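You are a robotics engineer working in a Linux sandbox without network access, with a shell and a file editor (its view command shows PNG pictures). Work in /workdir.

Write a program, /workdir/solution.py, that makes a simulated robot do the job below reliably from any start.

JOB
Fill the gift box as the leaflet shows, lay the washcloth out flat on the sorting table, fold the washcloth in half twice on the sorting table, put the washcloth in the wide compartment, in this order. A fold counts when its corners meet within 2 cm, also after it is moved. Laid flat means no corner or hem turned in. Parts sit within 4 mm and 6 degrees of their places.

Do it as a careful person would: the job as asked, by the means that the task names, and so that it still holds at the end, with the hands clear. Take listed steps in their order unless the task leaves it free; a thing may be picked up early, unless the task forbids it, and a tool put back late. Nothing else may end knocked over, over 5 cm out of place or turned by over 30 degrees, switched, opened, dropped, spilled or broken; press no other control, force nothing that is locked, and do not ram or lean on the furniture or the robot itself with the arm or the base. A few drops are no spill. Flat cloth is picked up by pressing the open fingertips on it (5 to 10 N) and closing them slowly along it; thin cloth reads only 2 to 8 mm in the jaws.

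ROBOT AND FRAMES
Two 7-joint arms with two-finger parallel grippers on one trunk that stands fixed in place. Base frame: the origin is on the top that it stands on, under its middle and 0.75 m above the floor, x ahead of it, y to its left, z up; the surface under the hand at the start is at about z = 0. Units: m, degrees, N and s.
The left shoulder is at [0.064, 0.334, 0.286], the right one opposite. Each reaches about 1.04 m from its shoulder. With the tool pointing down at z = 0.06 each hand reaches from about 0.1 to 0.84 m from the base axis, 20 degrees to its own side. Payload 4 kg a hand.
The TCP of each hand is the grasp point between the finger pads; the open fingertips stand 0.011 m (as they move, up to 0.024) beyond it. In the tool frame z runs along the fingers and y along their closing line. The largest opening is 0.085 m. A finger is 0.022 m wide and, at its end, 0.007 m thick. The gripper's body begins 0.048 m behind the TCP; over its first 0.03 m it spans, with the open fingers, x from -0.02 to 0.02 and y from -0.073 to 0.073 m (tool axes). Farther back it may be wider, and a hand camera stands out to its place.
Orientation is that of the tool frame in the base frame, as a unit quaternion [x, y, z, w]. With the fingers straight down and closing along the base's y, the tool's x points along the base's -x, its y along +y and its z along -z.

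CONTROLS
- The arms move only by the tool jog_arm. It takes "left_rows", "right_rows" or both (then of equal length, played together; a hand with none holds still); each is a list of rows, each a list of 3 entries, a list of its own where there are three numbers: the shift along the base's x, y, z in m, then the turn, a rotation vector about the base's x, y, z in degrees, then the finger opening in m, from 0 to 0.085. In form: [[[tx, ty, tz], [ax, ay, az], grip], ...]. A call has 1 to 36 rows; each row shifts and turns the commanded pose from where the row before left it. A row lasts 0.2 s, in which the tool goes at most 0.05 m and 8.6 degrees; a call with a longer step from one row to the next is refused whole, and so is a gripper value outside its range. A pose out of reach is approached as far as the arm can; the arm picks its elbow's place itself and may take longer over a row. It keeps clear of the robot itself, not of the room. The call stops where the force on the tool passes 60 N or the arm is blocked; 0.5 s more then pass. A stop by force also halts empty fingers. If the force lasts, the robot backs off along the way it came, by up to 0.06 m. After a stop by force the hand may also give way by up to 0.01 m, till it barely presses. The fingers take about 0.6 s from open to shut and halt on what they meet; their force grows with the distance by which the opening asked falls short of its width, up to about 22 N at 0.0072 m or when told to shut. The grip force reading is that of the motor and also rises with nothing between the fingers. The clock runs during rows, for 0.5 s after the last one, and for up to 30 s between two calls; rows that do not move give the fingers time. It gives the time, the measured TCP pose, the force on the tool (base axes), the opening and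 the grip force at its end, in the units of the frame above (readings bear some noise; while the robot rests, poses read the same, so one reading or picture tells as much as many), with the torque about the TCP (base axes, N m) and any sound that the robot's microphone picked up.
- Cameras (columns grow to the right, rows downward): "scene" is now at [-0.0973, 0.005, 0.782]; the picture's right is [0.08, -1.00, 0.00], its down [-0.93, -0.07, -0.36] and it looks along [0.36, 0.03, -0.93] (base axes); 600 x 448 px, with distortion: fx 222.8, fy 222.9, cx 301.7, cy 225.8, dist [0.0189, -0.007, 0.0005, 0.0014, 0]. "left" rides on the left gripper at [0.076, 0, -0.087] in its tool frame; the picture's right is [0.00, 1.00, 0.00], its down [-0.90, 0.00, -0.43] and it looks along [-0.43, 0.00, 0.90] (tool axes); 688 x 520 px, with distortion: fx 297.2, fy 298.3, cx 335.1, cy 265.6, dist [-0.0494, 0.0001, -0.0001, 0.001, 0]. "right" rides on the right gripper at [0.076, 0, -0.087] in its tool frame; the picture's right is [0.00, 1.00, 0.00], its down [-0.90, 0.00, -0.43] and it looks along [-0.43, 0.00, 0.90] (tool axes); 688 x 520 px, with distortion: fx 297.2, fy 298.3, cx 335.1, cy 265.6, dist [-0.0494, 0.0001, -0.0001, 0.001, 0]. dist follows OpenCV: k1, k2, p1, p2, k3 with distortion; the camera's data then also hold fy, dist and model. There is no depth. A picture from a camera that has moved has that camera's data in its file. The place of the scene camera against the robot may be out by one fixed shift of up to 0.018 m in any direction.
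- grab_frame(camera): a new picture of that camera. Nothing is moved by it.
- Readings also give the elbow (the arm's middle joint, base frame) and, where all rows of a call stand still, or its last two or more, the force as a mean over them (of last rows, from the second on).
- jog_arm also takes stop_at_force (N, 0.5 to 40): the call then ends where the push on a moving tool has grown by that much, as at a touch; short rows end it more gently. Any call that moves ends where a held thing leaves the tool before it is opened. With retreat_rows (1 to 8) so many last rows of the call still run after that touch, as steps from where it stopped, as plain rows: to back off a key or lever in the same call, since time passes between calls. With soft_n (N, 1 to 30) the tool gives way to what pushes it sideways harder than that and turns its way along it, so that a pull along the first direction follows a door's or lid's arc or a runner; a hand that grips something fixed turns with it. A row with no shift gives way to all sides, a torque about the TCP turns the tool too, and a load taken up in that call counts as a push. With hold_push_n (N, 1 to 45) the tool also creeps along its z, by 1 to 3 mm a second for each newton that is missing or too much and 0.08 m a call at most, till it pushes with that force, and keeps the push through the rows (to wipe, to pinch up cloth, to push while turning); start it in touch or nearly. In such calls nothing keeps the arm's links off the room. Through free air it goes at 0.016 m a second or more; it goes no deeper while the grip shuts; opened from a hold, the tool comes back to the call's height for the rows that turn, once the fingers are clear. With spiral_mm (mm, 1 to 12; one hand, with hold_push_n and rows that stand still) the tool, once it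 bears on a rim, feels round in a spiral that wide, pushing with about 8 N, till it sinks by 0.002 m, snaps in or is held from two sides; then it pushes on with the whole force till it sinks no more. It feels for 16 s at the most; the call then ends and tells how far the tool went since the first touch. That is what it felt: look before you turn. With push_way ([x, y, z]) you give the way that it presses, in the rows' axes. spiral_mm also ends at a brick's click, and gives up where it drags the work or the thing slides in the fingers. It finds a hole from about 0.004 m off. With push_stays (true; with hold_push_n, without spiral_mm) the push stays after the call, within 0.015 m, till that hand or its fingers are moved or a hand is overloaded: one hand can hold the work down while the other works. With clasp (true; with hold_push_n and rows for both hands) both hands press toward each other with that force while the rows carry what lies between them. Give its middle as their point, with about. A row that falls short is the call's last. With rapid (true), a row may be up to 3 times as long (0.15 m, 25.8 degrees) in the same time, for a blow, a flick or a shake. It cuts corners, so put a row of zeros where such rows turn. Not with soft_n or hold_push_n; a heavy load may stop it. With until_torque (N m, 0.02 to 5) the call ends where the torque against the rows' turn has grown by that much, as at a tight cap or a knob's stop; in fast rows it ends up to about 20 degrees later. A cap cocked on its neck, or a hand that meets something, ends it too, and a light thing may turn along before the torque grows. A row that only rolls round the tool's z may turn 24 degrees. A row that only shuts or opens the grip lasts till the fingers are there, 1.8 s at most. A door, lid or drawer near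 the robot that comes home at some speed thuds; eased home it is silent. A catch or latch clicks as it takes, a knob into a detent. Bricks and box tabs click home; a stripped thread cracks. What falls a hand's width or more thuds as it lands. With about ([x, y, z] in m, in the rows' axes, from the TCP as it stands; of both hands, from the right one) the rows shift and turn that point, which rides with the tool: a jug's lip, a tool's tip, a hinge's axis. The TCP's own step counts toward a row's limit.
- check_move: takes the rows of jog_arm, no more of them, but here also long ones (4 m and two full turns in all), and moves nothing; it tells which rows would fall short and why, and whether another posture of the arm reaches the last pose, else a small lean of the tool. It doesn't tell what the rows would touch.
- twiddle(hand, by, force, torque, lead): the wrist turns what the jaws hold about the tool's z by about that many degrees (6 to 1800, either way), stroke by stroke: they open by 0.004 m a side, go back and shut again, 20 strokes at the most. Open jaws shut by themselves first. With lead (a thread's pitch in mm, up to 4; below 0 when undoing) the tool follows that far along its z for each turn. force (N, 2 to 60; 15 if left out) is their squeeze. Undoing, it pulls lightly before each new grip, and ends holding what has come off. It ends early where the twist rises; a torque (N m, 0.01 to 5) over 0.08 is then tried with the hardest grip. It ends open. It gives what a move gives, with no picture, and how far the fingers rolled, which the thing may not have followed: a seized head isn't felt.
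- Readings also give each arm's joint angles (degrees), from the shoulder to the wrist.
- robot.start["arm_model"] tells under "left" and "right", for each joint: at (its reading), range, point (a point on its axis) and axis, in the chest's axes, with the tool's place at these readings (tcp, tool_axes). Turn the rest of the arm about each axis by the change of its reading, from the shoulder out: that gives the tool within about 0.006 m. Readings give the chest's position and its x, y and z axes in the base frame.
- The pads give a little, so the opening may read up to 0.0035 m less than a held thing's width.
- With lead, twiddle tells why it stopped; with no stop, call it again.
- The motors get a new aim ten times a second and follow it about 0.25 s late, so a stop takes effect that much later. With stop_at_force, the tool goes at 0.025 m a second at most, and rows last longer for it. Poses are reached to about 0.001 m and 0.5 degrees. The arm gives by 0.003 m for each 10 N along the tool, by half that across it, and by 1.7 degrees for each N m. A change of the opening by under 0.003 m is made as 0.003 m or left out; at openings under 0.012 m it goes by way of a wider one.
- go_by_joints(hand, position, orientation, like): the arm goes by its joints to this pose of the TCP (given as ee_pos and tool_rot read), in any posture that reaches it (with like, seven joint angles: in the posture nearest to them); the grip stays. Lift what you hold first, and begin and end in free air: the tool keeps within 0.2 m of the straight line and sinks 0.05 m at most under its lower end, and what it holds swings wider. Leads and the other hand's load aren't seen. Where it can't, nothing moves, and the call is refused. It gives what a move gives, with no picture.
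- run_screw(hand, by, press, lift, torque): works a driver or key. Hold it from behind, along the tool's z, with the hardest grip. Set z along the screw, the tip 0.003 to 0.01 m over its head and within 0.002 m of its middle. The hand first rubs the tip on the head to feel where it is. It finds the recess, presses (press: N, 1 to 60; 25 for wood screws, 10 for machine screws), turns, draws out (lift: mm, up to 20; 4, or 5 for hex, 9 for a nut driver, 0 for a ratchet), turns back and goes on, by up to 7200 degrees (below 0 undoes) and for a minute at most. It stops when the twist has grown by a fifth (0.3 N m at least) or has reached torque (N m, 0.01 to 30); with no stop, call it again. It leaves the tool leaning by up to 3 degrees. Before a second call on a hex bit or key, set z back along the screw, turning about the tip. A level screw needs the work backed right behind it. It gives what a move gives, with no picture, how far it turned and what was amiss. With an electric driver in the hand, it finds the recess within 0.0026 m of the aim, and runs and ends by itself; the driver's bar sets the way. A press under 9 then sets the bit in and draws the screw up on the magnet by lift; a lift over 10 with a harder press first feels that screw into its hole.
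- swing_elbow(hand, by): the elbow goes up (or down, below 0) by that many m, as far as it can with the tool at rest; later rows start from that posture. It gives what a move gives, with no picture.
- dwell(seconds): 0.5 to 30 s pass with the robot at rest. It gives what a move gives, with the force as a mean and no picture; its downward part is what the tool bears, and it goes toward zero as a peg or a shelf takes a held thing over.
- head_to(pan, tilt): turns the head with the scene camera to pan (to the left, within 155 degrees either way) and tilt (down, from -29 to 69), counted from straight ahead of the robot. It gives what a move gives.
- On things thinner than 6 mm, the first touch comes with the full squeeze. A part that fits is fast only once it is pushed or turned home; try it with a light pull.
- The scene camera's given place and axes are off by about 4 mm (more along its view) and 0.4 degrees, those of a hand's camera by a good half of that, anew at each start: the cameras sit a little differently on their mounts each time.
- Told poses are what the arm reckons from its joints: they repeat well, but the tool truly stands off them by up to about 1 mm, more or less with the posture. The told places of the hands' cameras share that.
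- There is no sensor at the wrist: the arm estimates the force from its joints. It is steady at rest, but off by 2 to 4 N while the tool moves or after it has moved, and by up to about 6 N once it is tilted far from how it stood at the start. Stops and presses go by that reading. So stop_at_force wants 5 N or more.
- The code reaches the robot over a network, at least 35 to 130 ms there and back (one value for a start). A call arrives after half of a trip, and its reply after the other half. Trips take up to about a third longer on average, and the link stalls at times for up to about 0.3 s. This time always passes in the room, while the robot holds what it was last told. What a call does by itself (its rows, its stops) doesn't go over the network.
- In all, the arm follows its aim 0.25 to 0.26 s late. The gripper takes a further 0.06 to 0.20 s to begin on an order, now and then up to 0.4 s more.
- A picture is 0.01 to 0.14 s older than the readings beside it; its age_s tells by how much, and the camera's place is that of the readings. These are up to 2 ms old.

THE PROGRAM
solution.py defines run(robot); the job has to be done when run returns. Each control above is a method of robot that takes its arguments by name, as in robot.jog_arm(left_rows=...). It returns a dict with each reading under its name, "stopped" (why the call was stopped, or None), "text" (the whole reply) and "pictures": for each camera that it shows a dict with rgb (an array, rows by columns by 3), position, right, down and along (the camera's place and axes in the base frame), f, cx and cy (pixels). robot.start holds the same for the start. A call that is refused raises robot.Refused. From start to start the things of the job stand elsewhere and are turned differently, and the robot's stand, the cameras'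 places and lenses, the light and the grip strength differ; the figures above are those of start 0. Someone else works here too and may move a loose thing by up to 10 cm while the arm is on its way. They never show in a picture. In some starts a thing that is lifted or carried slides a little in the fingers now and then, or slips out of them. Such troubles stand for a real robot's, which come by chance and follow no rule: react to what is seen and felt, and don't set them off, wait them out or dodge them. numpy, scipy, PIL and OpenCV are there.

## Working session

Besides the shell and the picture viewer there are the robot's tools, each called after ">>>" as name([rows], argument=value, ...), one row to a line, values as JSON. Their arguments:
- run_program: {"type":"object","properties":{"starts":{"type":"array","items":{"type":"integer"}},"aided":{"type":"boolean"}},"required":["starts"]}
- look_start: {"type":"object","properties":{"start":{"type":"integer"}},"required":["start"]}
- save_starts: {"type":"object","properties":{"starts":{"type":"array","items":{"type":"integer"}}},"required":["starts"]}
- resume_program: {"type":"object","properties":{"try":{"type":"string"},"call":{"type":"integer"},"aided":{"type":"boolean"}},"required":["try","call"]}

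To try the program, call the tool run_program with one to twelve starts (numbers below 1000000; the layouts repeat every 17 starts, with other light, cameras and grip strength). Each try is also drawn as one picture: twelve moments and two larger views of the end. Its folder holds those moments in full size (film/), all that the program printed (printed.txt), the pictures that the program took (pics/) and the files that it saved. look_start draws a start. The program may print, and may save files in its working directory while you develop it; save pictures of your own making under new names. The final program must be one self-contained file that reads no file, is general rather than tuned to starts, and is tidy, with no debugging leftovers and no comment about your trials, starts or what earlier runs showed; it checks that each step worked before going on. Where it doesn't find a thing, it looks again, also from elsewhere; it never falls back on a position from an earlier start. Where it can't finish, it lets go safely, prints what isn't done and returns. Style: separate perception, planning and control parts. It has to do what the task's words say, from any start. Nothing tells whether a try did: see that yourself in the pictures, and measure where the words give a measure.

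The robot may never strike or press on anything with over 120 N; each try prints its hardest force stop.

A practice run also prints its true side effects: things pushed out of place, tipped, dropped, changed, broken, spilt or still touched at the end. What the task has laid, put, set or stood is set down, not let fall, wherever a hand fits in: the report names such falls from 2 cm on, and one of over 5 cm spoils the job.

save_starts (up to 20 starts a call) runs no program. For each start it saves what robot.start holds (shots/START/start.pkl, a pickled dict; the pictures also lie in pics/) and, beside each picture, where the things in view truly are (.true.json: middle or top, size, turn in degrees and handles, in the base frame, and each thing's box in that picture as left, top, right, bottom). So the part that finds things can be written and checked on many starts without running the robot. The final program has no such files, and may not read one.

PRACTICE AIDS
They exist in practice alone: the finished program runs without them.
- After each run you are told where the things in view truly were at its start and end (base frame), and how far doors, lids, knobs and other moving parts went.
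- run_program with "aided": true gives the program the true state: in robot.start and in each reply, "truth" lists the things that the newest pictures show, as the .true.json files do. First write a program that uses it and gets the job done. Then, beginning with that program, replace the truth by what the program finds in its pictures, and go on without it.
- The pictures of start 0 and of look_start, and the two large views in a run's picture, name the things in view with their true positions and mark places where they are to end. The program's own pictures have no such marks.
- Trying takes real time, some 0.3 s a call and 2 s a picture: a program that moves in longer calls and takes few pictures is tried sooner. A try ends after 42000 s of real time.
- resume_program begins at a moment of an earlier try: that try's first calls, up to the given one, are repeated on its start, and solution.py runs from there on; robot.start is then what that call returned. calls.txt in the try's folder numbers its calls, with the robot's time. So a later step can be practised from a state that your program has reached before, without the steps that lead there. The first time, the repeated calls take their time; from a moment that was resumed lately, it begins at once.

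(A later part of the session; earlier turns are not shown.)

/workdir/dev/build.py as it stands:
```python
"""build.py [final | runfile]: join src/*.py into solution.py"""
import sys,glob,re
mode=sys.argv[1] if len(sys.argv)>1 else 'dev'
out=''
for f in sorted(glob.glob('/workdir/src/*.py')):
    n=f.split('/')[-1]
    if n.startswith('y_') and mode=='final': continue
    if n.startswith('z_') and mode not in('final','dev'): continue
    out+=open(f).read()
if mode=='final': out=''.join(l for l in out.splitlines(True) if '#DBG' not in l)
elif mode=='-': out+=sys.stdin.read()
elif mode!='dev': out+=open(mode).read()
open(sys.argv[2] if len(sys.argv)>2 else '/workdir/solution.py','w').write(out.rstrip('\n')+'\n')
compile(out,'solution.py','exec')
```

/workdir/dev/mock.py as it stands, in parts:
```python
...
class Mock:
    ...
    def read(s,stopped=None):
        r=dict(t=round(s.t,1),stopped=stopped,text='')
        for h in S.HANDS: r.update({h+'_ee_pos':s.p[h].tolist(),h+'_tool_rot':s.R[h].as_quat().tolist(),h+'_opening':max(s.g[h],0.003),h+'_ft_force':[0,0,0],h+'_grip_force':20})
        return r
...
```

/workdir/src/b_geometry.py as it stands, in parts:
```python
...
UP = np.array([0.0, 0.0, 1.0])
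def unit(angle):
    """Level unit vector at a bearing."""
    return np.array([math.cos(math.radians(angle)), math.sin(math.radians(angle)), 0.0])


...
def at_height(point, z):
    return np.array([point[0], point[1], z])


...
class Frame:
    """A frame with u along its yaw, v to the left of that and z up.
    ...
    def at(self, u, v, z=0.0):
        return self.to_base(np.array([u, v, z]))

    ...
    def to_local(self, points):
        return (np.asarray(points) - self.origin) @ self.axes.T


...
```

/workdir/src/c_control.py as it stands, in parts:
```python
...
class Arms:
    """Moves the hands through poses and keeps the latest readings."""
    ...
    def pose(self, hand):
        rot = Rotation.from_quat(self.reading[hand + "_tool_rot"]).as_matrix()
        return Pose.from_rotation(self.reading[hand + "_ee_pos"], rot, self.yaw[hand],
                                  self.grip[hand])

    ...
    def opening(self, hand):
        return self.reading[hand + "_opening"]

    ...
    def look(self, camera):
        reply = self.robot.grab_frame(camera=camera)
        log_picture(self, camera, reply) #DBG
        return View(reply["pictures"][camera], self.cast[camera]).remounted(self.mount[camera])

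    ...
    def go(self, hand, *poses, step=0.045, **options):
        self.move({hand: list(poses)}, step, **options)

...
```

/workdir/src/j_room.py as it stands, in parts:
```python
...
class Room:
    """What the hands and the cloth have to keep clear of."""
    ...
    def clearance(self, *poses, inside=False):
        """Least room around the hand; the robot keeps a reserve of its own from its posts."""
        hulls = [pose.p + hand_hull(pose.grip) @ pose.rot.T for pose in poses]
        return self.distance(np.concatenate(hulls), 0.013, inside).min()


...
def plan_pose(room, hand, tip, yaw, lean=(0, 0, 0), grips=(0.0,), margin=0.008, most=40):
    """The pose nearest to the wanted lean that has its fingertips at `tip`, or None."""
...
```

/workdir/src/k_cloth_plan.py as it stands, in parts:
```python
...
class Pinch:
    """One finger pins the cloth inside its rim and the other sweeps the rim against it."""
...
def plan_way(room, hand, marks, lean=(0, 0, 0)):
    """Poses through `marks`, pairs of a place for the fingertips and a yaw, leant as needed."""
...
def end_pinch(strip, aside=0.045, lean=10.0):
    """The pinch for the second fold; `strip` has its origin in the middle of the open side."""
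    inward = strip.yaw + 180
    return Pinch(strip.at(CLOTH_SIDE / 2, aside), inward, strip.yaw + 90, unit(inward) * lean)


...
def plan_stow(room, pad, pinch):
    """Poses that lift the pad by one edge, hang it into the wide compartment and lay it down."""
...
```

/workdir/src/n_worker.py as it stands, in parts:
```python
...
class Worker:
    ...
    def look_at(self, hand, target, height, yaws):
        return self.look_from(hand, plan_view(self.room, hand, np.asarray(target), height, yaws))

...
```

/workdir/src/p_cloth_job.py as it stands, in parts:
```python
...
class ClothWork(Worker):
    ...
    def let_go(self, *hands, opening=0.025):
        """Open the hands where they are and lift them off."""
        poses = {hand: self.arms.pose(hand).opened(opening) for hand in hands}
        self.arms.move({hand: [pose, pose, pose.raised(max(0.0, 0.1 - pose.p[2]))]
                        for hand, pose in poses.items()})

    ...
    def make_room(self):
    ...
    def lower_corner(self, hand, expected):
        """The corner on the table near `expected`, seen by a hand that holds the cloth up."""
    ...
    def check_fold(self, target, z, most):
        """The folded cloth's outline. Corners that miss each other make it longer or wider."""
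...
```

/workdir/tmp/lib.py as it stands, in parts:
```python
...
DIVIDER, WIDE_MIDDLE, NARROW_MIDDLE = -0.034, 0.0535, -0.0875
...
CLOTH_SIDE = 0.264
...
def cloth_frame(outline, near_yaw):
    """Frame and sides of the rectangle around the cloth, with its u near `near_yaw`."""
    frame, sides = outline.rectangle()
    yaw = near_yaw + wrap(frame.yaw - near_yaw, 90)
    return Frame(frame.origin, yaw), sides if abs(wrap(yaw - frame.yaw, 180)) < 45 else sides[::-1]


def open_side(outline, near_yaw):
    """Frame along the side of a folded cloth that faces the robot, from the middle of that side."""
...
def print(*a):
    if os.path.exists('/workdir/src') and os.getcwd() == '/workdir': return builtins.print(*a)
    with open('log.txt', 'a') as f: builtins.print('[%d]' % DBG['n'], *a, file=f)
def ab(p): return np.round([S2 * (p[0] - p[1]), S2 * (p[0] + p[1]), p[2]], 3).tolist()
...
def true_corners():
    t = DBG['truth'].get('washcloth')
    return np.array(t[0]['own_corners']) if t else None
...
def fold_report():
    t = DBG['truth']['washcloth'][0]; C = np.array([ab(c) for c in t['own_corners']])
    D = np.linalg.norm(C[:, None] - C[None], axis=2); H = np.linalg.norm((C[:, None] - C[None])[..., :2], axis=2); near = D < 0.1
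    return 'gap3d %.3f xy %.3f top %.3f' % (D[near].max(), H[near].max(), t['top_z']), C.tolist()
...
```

```bash
cd /workdir; cat > tmp/e9.py <<'EOF'


VARIANTS = [dict(z=0.040, inset=0.046, end=0, depth=0.05, lean=20), dict(z=0.030, inset=0.036, end=25, depth=0.045, lean=28),
            dict(z=0.042, inset=0.044, end=20, depth=0.05, lean=25)]
def variant():
    n = int(open('/workdir/tmp/count').read()); open('/workdir/tmp/count', 'w').write(str(n + 1)); return VARIANTS[n]


def run(robot):
    arms, room = Arms(robot), Room(); V = variant(); print(V)
    arms.mount["left"] = np.array([1.23e-03, 6.4e-04, 4.4e-05, -2.57e-03, -3.73e-03, 9.99e-03])
    room.box = Frame(np.array([0.327, -0.419, 0]), -45)
    room.leaflet = Frame(np.array([0.394, -0.023, 0]) - unit(49) * 0.0965, -41)
    self = w = ClothWork(arms, room); w.make_room()
    outline = w.check_fold(w.strip.at(0, 0.065), 0.012, (0.295, 0.155))
    half, aside = CLOTH_SIDE / 2, 0.045
    strip = open_side(outline, self.strip.yaw)
    pinch = self.pinch("left", end_pinch(strip, aside, 10), corner=False)
    arms.go("left", *plan_way(room, "left", [
        (strip.at(half - 0.025, aside, 0.05), pinch.yaw),
        (strip.at(half + 0.015, aside, 0.135), pinch.yaw)], pinch.lean), step=0.02)
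    lower = self.lower_corner("left", strip.at(-0.04, 0))
    edge = Frame(at_height(lower.point, 0), strip.yaw)
    target = edge.at(V["inset"], aside, V["z"])
    poses = [plan_pose(room, "left", target + unit(edge.yaw) * along + UP * above, edge.yaw + 90, unit(edge.yaw) * V["end"] * share, grips=(0, 0.03))
             for along, above, share in ((0.105, 0.1, 0.2), (0.05, 0.055, 0.7), (0.012, 0.02, 1), (0, 0, 1))]
    print(poses[-1])
    arms.go("left", *poses, step=0.02)
    arms.look("left"); print("held", fold_report())
    self.let_go("left", opening=0.03)
    outline = w.check_fold(w.strip.at(0.05, 0.065), 0.02, (0.165, 0.165))
    pad, sides = cloth_frame(outline, self.strip.yaw)
    pinch = Pinch(pad.at(0.002 - sides[0] / 2, -0.015), pad.yaw, pad.yaw + 90, unit(pad.yaw) * V["lean"], depth=V["depth"], opening=V["depth"] + 0.014, height=0.05)
    print("room", room.clearance(pinch.pose(pinch.opening, 0.015)))
    pinch = self.pinch("left", pinch, corner=False)
    arms.look("left"); print("pinched", fold_report(), ab(arms.pose("left").tip))
    poses = plan_stow(self.room, pad, pinch)
    arms.go("left", *poses[:3], step=0.02)
    arms.look("left"); print("up", arms.opening("left"), fold_report(), ab(arms.pose("left").tip)); arms.look("right"); arms.look("scene")
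    arms.go("left", *poses[3:5], step=0.025)
    arms.go("left", *poses[5:], step=0.015)
    self.let_go("left", opening=0.04)
    self.look_at("left", self.room.box.at(0, WIDE_MIDDLE), 0.25, (45, 135, 225))
    print("  STOWED", fold_report()[0], np.round(self.room.box.to_local(true_corners()), 3).tolist())
EOF
python3 dev/build.py tmp/e9.py; echo 0 > tmp/count
```

```text
(no output)
```

>>> resume_program(try="046_start113", call=114, aided=true)

```text
start 113: the program ran to its end; ended at 270 s after 29 calls; force stops 0; side effects: none; picture: runs/048_start113/film.png
truly, at the start (base frame, m): long strip middle [0.566, -0.481, 0.028], turned -45.0 degrees; short strip middle [0.495, -0.552, 0.028], turned -45.0 degrees; short strip middle [0.53, -0.516, 0.028], turned -45.0 degrees; pink jar middle [0.453, -0.598, 0.04], turned -7.0 degrees; yellow jar middle [0.453, -0.704, 0.04], turned -57.0 degrees; green jar middle [0.4, -0.544, 0.04], turned -32.0 degrees; purple jar middle [0.346, -0.598, 0.04], turned -107.0 degrees; orange jar middle [0.525, -0.655, 0.04], turned -140.0 degrees; blue jar middle [0.4, -0.651, 0.04], turned -82.0 degrees; washcloth middle [0.112, -0.118, 0.021], its own corners [[0.148, -0.15, 0.003], [0.105, -0.043, 0.007], [0.041, -0.136, 0.032], [0.122, -0.224, 0.003]], 28% lying open; sorting table top [0.362, -0.189, 0.0], turned -45.0 degrees; wide compartment top [0.365, -0.381, 0.01], turned -45.0 degrees; gift leaflet middle [0.394, -0.023, 0.133], turned -41.0 degrees; gift box middle [0.327, -0.419, 0.031], turned -45.0 degrees
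truly, at the end (base frame, m): long strip middle [0.566, -0.481, 0.028], turned -45.0 degrees; short strip middle [0.495, -0.552, 0.028], turned -45.0 degrees; short strip middle [0.53, -0.516, 0.028], turned -45.0 degrees; pink jar middle [0.453, -0.598, 0.04], turned -8.0 degrees; yellow jar middle [0.453, -0.704, 0.04], turned -58.0 degrees; green jar middle [0.4, -0.544, 0.04], turned -33.0 degrees; purple jar middle [0.346, -0.598, 0.04], turned -107.0 degrees; orange jar middle [0.525, -0.655, 0.04], turned -140.0 degrees; blue jar middle [0.4, -0.651, 0.04], turned -82.0 degrees; washcloth middle [0.36, -0.39, 0.023], its own corners [[0.27, -0.385, 0.016], [0.279, -0.391, 0.013], [0.277, -0.386, 0.039], [0.27, -0.376, 0.016]], 27% lying open; sorting table top [0.362, -0.189, 0.0], turned -45.0 degrees; wide compartment top [0.365, -0.381, 0.01], turned -45.0 degrees; gift box middle [0.327, -0.419, 0.031], turned -45.0 degrees; gift board middle [0.407, -0.499, 0.01], turned -45.0 degrees; gift leaflet middle [0.394, -0.023, 0.133], turned -41.0 degrees; right drawer of the table middle [0.451, -0.525, -0.095], slid to 0.0 (shut 0.0, open 0.31)
truly, parts that move: left drawer of the table slides from 0 (shut) to 310 (open) mm: 0 at the start, 0 to 0 on the way, 0 at the end; right drawer of the table slides from 0 (shut) to 310 (open) mm: 0 at the start, 0 to 0 on the way, 0 at the end
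```

```bash
cd /workdir; cat tmp/count; cat runs/048*/log.txt | cut -c1-250; cat runs/048*/printed.txt | tail -5
```

```text
1[0] {'z': 0.04, 'inset': 0.046, 'end': 0, 'depth': 0.05, 'lean': 20}
[0]   strip [0.216, -0.031, 0.0] [0.028 0.023 0.027]
[0] lane [0.361, 0.106, 0.0] -6 spread [0.244, 0.001, 0.0] 4
[1]   FOLD rect [0.2787 0.134 ] area 0.0356 ('gap3d 0.022 xy 0.015 top 0.020', [[0.095, -0.023, 0.014], [0.101, -0.019, 0.007], [0.368, 0.01, 0.003], [0.354, 0.006, 0.02]])
[2]   pinched left z 0.0058 op 0.0066 gf 24.9 lean [-8.  6.  0.] c3:50mm
[3]    lower left [0.193, -0.013, 0.004] expected [0.189, -0.01, 0.0] flaw 0.3 c0:11mm
[3] Pose(p=array([ 0.19158064, -0.13973351,  0.064     ]), yaw=50.91717633225587, lean=array([0., 0., 0.]), grip=0)
[4] held ('gap3d 0.065 xy 0.057 top 0.070', [[0.203, -0.016, 0.014], [0.209, -0.013, 0.008], [0.257, 0.002, 0.045], [0.221, -0.006, 0.063]])
[5]   FOLD rect [0.1432 0.137 ] area 0.0181 ('gap3d 0.026 xy 0.017 top 0.034', [[0.204, -0.017, 0.009], [0.209, -0.013, 0.004], [0.202, -0.011, 0.029], [0.192, -0.013, 0.008]])
[5] room 0.04122519623466096
[6]   pinched left z 0.0138 op 0.0097 gf 42.3 lean [ 15. -13.   0.] c1:65mm
[7] pinched ('gap3d 0.055 xy 0.034 top 0.058', [[0.218, -0.007, 0.018], [0.219, -0.003, 0.012], [0.248, -0.001, 0.058], [0.214, 0.001, 0.015]]) [0.244, 0.041, 0.013]
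[8] up 0.0094 ('gap3d 0.060 xy 0.043 top 0.224', [[0.296, -0.005, 0.19], [0.288, 0.009, 0.183], [0.331, 0.004, 0.224], [0.292, 0.004, 0.187]]) [0.319, 0.045, 0.179]
[11]   STOWED gap3d 0.027 xy 0.017 top 0.046 [[-0.064, -0.016, 0.016], [-0.054, -0.014, 0.013], [-0.059, -0.012, 0.039], [-0.071, -0.01, 0.016]]
```

```bash
cd /workdir && ls && wc -l src/*.py && cat dev/build.py && cat tmp/e9.py && cat tmp/count
```

```text
dev
pics
runs
shots
solution.py
src
start0
tmp
    44 src/a_head.py
   153 src/b_geometry.py
   156 src/c_control.py
   113 src/d_view.py
   151 src/e_shapes.py
   151 src/f_parts.py
   146 src/h_cloth_seen.py
   162 src/j_room.py
   137 src/k_box_plan.py
   253 src/k_cloth_plan.py
    85 src/n_worker.py
   198 src/o_box_job.py
   344 src/p_cloth_job.py
    69 src/y_debug.py
    19 src/z_main.py
  2181 total
"""build.py [final | runfile]: join src/*.py into solution.py"""
import sys,glob,re
mode=sys.argv[1] if len(sys.argv)>1 else 'dev'
out=''
for f in sorted(glob.glob('/workdir/src/*.py')):
    n=f.split('/')[-1]
    if n.startswith('y_') and mode=='final': continue
    if n.startswith('z_') and mode not in('final','dev'): continue
    out+=open(f).read()
if mode=='final': out=''.join(l for l in out.splitlines(True) if '#DBG' not in l)
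elif mode=='-': out+=sys.stdin.read()
elif mode!='dev': out+=open(mode).read()
open(sys.argv[2] if len(sys.argv)>2 else '/workdir/solution.py','w').write(out.rstrip('\n')+'\n')
compile(out,'solution.py','exec')


VARIANTS = [dict(z=0.040, inset=0.046, end=0, depth=0.05, lean=20), dict(z=0.030, inset=0.036, end=25, depth=0.045, lean=28),
            dict(z=0.042, inset=0.044, end=20, depth=0.05, lean=25)]
def variant():
    n = int(open('/workdir/tmp/count').read()); open('/workdir/tmp/count', 'w').write(str(n + 1)); return VARIANTS[n]


def run(robot):
    arms, room = Arms(robot), Room(); V = variant(); print(V)
    arms.mount["left"] = np.array([1.23e-03, 6.4e-04, 4.4e-05, -2.57e-03, -3.73e-03, 9.99e-03])
    room.box = Frame(np.array([0.327, -0.419, 0]), -45)
    room.leaflet = Frame(np.array([0.394, -0.023, 0]) - unit(49) * 0.0965, -41)
    self = w = ClothWork(arms, room); w.make_room()
    outline = w.check_fold(w.strip.at(0, 0.065), 0.012, (0.295, 0.155))
    half, aside = CLOTH_SIDE / 2, 0.045
    strip = open_side(outline, self.strip.yaw)
    pinch = self.pinch("left", end_pinch(strip, aside, 10), corner=False)
    arms.go("left", *plan_way(room, "left", [
        (strip.at(half - 0.025, aside, 0.05), pinch.yaw),
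        (strip.at(half + 0.015, aside, 0.135), pinch.yaw)], pinch.lean), step=0.02)
    lower = self.lower_corner("left", strip.at(-0.04, 0))
    edge = Frame(at_height(lower.point, 0), strip.yaw)
    target = edge.at(V["inset"], aside, V["z"])
    poses = [plan_pose(room, "left", target + unit(edge.yaw) * along + UP * above, edge.yaw + 90, unit(edge.yaw) * V["end"] * share, grips=(0, 0.03))
             for along, above, share in ((0.105, 0.1, 0.2), (0.05, 0.055, 0.7), (0.012, 0.02, 1), (0, 0, 1))]
    print(poses[-1])
    arms.go("left", *poses, step=0.02)
    arms.look("left"); print("held", fold_report())
    self.let_go("left", opening=0.03)
    outline = w.check_fold(w.strip.at(0.05, 0.065), 0.02, (0.165, 0.165))
    pad, sides = cloth_frame(outline, self.strip.yaw)
    pinch = Pinch(pad.at(0.002 - sides[0] / 2, -0.015), pad.yaw, pad.yaw + 90, unit(pad.yaw) * V["lean"], depth=V["depth"], opening=V["depth"] + 0.014, height=0.05)
    print("room", room.clearance(pinch.pose(pinch.opening, 0.015)))
    pinch = self.pinch("left", pinch, corner=False)
    arms.look("left"); print("pinched", fold_report(), ab(arms.pose("left").tip))
    poses = plan_stow(self.room, pad, pinch)
    arms.go("left", *poses[:3], step=0.02)
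    arms.look("left"); print("up", arms.opening("left"), fold_report(), ab(arms.pose("left").tip)); arms.look("right"); arms.look("scene")
    arms.go("left", *poses[3:5], step=0.025)
    arms.go("left", *poses[5:], step=0.015)
    self.let_go("left", opening=0.04)
    self.look_at("left", self.room.box.at(0, WIDE_MIDDLE), 0.25, (45, 135, 225))
    print("  STOWED", fold_report()[0], np.round(self.room.box.to_local(true_corners()), 3).tolist())
1
```

```bash
cd /workdir && cat src/a_head.py src/b_geometry.py src/c_control.py
```

```text
"""Fill the gift box as its leaflet shows, then flatten, fold and pack the washcloth.

Parts: geometry, control (Arms), perception (views, box, parts, leaflet, cloth), planning
(Room and the plan_* functions) and the job itself. Units are metres, degrees and newtons.
"""
import copy
import itertools
import math
from contextlib import suppress
from dataclasses import dataclass, replace
from functools import cached_property, lru_cache

import cv2
import numpy as np
from scipy import ndimage
from scipy.optimize import least_squares, linear_sum_assignment
from scipy.spatial.transform import Rotation

HANDS = ("left", "right")
OTHER = {"left": "right", "right": "left"}

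# The robot's own build.
SHOULDER = {"left": np.array([0.06, 0.33, 0.286]), "right": np.array([0.06, -0.33, 0.286])}
UPPER_ARM, FOREARM, WRIST_TO_TCP = 0.4208, 0.3143, 0.3095
POST_RADIUS = 0.046
WIDE_OPEN = 0.085
CAMERA_OFFSET, CAMERA_HEIGHT = 0.076, 0.087

# The things of the job.
BOX_HALF = np.array([0.089, 0.1425])
BOX_FLOOR, BOX_RIM, BOX_WALL = 0.010, 0.056, 0.003
DIVIDER, WIDE_MIDDLE, NARROW_MIDDLE = -0.034, 0.0535, -0.0875
BOARD_TOP = 0.006
LONG_STRIP, SHORT_STRIP, STRIP_HEIGHT, STRIP_THICKNESS = 0.170, 0.102, 0.04, 0.003
HOLDER_FLOOR, SLOT_OFFSET = 0.008, 0.029
JAR_RADIUS, JAR_HEIGHT, LID_RADIUS = 0.0225, 0.067, 0.0185
LEAFLET_HALF_WIDTH, LEAFLET_DEPTH, LEAFLET_RIDGE, LEAFLET_HEIGHT = 0.21, 0.193, 0.157, 0.265
CLOTH_SIDE = 0.264


class Failed(Exception):
    """A step did not work out; the text says which."""


# ======================================================================================
# Geometry
# ======================================================================================

UP = np.array([0.0, 0.0, 1.0])


def unit(angle):
    """Level unit vector at a bearing."""
    return np.array([math.cos(math.radians(angle)), math.sin(math.radians(angle)), 0.0])


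def bearing(vector):
    return math.degrees(math.atan2(vector[1], vector[0]))


def wrap(angle, period=360.0):
    return (angle + period / 2) % period - period / 2


def at_height(point, z):
    return np.array([point[0], point[1], z])


def span(a, b):
    """Level distance between two points."""
    return math.hypot(a[0] - b[0], a[1] - b[1])


@dataclass
class Frame:
    """A frame with u along its yaw, v to the left of that and z up.

    `lean` is a level vector: the way its z leans, as long as the angle.
    """
    origin: np.ndarray
    yaw: float
    lean: np.ndarray = (0.0, 0.0, 0.0)

    @property
    def tilt(self):
        return math.hypot(*self.lean)

    @property
    def axes(self):
        level = np.array([unit(self.yaw), unit(self.yaw + 90), UP])
        if not self.tilt:
            return level
        return Rotation.from_rotvec(np.cross(UP, self.lean), degrees=True).apply(level)

    def moved(self, shift, turn=0.0, pitch=0.0, roll=0.0):
        """Shifted along its own axes, turned, and leant toward its u and its v."""
        return Frame(self.to_base(shift), self.yaw + turn,
                     self.lean + pitch * unit(self.yaw) + roll * unit(self.yaw + 90))

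    def carried(self, old, new):
        """Where this frame gets to when what it stands on goes from `old` to `new`."""
        return Frame(new.to_base(old.to_local(self.origin)), self.yaw + new.yaw - old.yaw, self.lean)

    def at(self, u, v, z=0.0):
        return self.to_base(np.array([u, v, z]))

    def to_base(self, points):
        return self.origin + np.asarray(points) @ self.axes

    def to_local(self, points):
        return (np.asarray(points) - self.origin) @ self.axes.T


def finger_length(opening):
    """How far the fingertips stand beyond the TCP."""
    return 0.024 - 0.013 * (opening / WIDE_OPEN) ** 2


@dataclass
class Pose:
    """A hand that points down, turned by `yaw` and then leant, with its opening.

    The camera sits on the side opposite to `yaw` and the fingers close square to it.
    `lean` is a level vector: the way the fingers point, as long as their angle.
    """
    p: np.ndarray
    yaw: float
    lean: np.ndarray = (0.0, 0.0, 0.0)
    grip: float = 0.0

    @property
    def rot(self):
        tilt = Rotation.from_rotvec(np.cross(self.lean, UP), degrees=True)
        turn = Rotation.from_euler("z", self.yaw, degrees=True)
        return (tilt * turn).as_matrix() @ np.diag([-1.0, 1.0, -1.0])

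    @property
    def tip(self):
        return self.p + self.rot[:, 2] * finger_length(self.grip)

    @classmethod
    def from_tip(cls, tip, yaw, lean=(0.0, 0.0, 0.0), grip=0.0):
        pose = cls(np.asarray(tip, float), yaw, np.asarray(lean, float), grip)
        return pose.shifted(-pose.rot[:, 2] * finger_length(grip))

    @classmethod
    def from_rotation(cls, p, rot, near_yaw, grip):
        way = rot[:, 2]
        lean = unit(bearing(way)) * math.degrees(math.acos(np.clip(-way[2], -1, 1)))
        upright = Rotation.from_rotvec(np.cross(UP, lean), degrees=True).apply(rot[:, 0])
        return cls(np.array(p, float), near_yaw + wrap(bearing(-upright) - near_yaw), lean, grip)

    def shifted(self, by):
        return replace(self, p=self.p + by)

    def raised(self, by):
        return self.shifted(UP * by)

    def opened(self, grip):
        return replace(self, grip=grip)

    def blend(self, other, share):
        def mix(a, b):
            return (1 - share) * np.asarray(a) + share * np.asarray(b)
        return Pose(mix(self.p, other.p), float(mix(self.yaw, other.yaw)),
                    mix(self.lean, other.lean), other.grip)


def turn_between(a, b):
    return Rotation.from_matrix(b.rot @ a.rot.T).as_rotvec(degrees=True)


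def wrist_of(pose):
    return pose.p - WRIST_TO_TCP * pose.rot[:, 2]


def highest_elbow(hand, pose):
    arm = wrist_of(pose) - SHOULDER[hand]
    length = np.linalg.norm(arm)
    along = arm / length
    across = UP - along * along[2]
    part = min(UPPER_ARM, (length ** 2 + UPPER_ARM ** 2 - FOREARM ** 2) / (2 * length))
    return (SHOULDER[hand] + along * part
            + across / np.linalg.norm(across) * math.sqrt(UPPER_ARM ** 2 - part ** 2))


def wrist_bearing(hand, pose):
    """Bearing of the wrist from the shoulder; the yaw has one turn of travel from there."""
    return bearing(wrist_of(pose) - SHOULDER[hand])


def wound(hand, pose):
    """The same pose with its yaw counted within the travel of the last joint."""
    start = wrist_bearing(hand, pose)
    return replace(pose, yaw=start + (pose.yaw - start) % 360)


# ======================================================================================
# Control
# ======================================================================================

class Stopped(Failed):
    """A move ended before its goal."""


class Arms:
    """Moves the hands through poses and keeps the latest readings."""

    ROWS_PER_CALL = 36
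    TURN_PER_ROW = 8.0
    ARRIVED = 0.02

    def __init__(self, robot):
        self.robot = robot
        self.reading = robot.start
        self.mount = {camera: np.zeros(6) for camera in (*HANDS, "scene")}
        self.cast = {camera: np.ones(3) for camera in (*HANDS, "scene")}
        self.grip = {hand: min(self.opening(hand), WIDE_OPEN) for hand in HANDS}
        self.yaw = dict.fromkeys(HANDS, 0.0)
        self.yaw = {hand: wound(hand, self.pose(hand)).yaw for hand in HANDS}
        self.aim = {hand: self.pose(hand) for hand in HANDS}

    def pose(self, hand):
        rot = Rotation.from_quat(self.reading[hand + "_tool_rot"]).as_matrix()
        return Pose.from_rotation(self.reading[hand + "_ee_pos"], rot, self.yaw[hand],
                                  self.grip[hand])

    def commanded(self, hand):
        """Where the next rows start: the last aim, unless the hand is plainly somewhere else."""
        aim, now = self.aim[hand], self.pose(hand)
        near = math.dist(aim.p, now.p) < 0.0012 and np.linalg.norm(turn_between(aim, now)) < 0.7
        return aim.opened(now.grip) if near else now

    def opening(self, hand):
        return self.reading[hand + "_opening"]

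    def force(self, hand):
        return np.array(self.reading[hand + "_ft_force"])

    def tips_apart(self):
        return np.linalg.norm(self.pose("left").tip - self.pose("right").tip)

    def look(self, camera):
        reply = self.robot.grab_frame(camera=camera)
        log_picture(self, camera, reply) #DBG
        return View(reply["pictures"][camera], self.cast[camera]).remounted(self.mount[camera])

    def wait(self, seconds):
        self.reading = self.robot.dwell(seconds=seconds)

    def _steps(self, paths, step):
        """Cut the hands' paths, played leg by leg together, into poses one row apart."""
        steps = {hand: [self.commanded(hand)] for hand in paths}
        for leg in zip(*paths.values()):
            starts = [poses[-1] for poses in steps.values()]
            count = max(math.ceil(max(
                np.linalg.norm(b.p - a.p) / step, 1e-6,
                math.hypot(abs(b.yaw - a.yaw) + 0.1 * np.linalg.norm(np.subtract(b.lean, a.lean)),
                           np.linalg.norm(np.subtract(b.lean, a.lean))) / self.TURN_PER_ROW))
                for a, b in zip(starts, leg))
            for poses, a, b in zip(steps.values(), starts, leg):
                poses += [a.blend(b, (k + 1) / count) for k in range(count)]
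        return steps

    @staticmethod
    def _rows(poses):
        return [[(b.p - a.p).tolist(), turn_between(a, b).tolist(), float(b.grip)]
                for a, b in zip(poses, poses[1:])]

    def _play(self, steps, **options):
        """One call. Returns why it ended early, or None."""
        rows = {hand + "_rows": self._rows(poses) for hand, poses in steps.items()}
        self.reading = self.robot.jog_arm(**rows, **options)
        trouble = self.reading["stopped"]
        for hand, poses in steps.items():
            now = self.pose(hand)
            nearest = min(poses[::-1], key=lambda q: np.linalg.norm(q.p - now.p)
                          + 0.002 * abs(wrap(q.yaw - now.yaw)))
            self.yaw[hand] = nearest.yaw
            self.aim[hand] = self.pose(hand) if trouble else poses[-1]
            self.grip[hand] = nearest.grip if trouble else poses[-1].grip
            slack = 0.3 if "out of reach" in self.reading["text"] else 1.0
            if not trouble and (np.linalg.norm(poses[-1].p - now.p) > self.ARRIVED * slack
                                or np.linalg.norm(turn_between(now, poses[-1])) > 12 * slack):
                trouble = f"the {hand} arm fell short"
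        log_jog(self, steps, trouble) #DBG
        return trouble

    def move(self, paths, step=0.045, **options):
        """Follow `paths` ({hand: [poses]}) at `step` metres a row; raises Stopped."""
        steps = self._steps(paths, step)
        for first in range(0, len(next(iter(steps.values()))) - 1, self.ROWS_PER_CALL):
            trouble = self._play({hand: poses[first:first + self.ROWS_PER_CALL + 1]
                                  for hand, poses in steps.items()}, **options)
            if trouble:
                raise Stopped(trouble)

    def go(self, hand, *poses, step=0.045, **options):
        self.move({hand: list(poses)}, step, **options)

    def probe(self, goals, force=5.0):
        """Creep toward `goals` ({hand: pose}); True if a hand met resistance on the way."""
        paths = {hand: [goal] for hand, goal in goals.items()}
        return bool(self._play(self._steps(paths, 0.02), stop_at_force=force))

    def creep(self, hand, poses, force, step=0.02):
        """Like probe, for one hand along several poses; short steps make the touch gentle."""
        try:
            self.move({hand: poses}, step, stop_at_force=force)
        except Stopped:
            return True
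        return False

    def trim(self, hand):
        """Make up for what the hand lags behind its aim, sideways and in yaw."""
        aim, now = self.commanded(hand), self.pose(hand)
        self.go(hand, replace(aim, p=aim.p + at_height(aim.p - now.p, 0), yaw=2 * aim.yaw - now.yaw))
        self.aim[hand] = aim
        print("   trim", np.round(ab((aim.p - now.p) * 1e3), 1), "%.2f" % (aim.yaw - now.yaw), "->", np.round(ab((aim.p - self.pose(hand).p) * 1e3), 1), "%.2f" % (aim.yaw - self.pose(hand).yaw)) #DBG

    def press(self, hand, poses, force):
        """Play `poses`, one to a row, while the hand bears on what is under it."""
        now = self.pose(hand)
        poses = [pose.shifted(now.p - poses[0].p) for pose in poses]
        rows = [[(b.tip - a.tip).tolist(), [0.0, 0.0, 0.0], float(b.grip)]
                for a, b in zip(poses[:1] * 2 + poses, poses[:1] + poses)]
        self.reading = self.robot.jog_arm(**{hand + "_rows": rows}, hold_push_n=force)
        self.grip[hand] = poses[-1].grip

    def raise_elbow(self, hand):
        """The elbow drifts over many moves, which would run the shoulder into its stop."""
        drift = math.dist(self.reading[hand + "_elbow"], highest_elbow(hand, self.pose(hand)))
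        if drift > 0.08:
            before = self.reading[hand + "_joint angles"] #DBG
            self.reading = self.robot.swing_elbow(hand=hand, by=0.3)
            print("   elbow", hand, "%.3f -> %.3f" % (drift, math.dist(self.reading[hand + "_elbow"], highest_elbow(hand, self.pose(hand)))), before, self.reading[hand + "_joint angles"], ab(self.pose(hand).p)) #DBG

    def set_grip(self, hand, opening):
        self.go(hand, self.commanded(hand).opened(opening))

    def can_follow(self, paths):
        """Ask the robot whether the paths are in reach and clear of its own body."""
        steps = self._steps(paths, 0.045)
        count = len(next(iter(steps.values()))) - 1
        picks = np.unique(np.linspace(0, count, min(count, 24) + 1).round().astype(int))
        rows = {hand + "_rows": self._rows([poses[k] for k in picks])
                for hand, poses in steps.items()}
        text = self.robot.check_move(**rows)["text"] #DBG
        if "every row is in reach" not in text: print("   check:", text[:260]) #DBG
        return "every row is in reach" in text #DBG
        return "every row is in reach" in self.robot.check_move(**rows)["text"]
```

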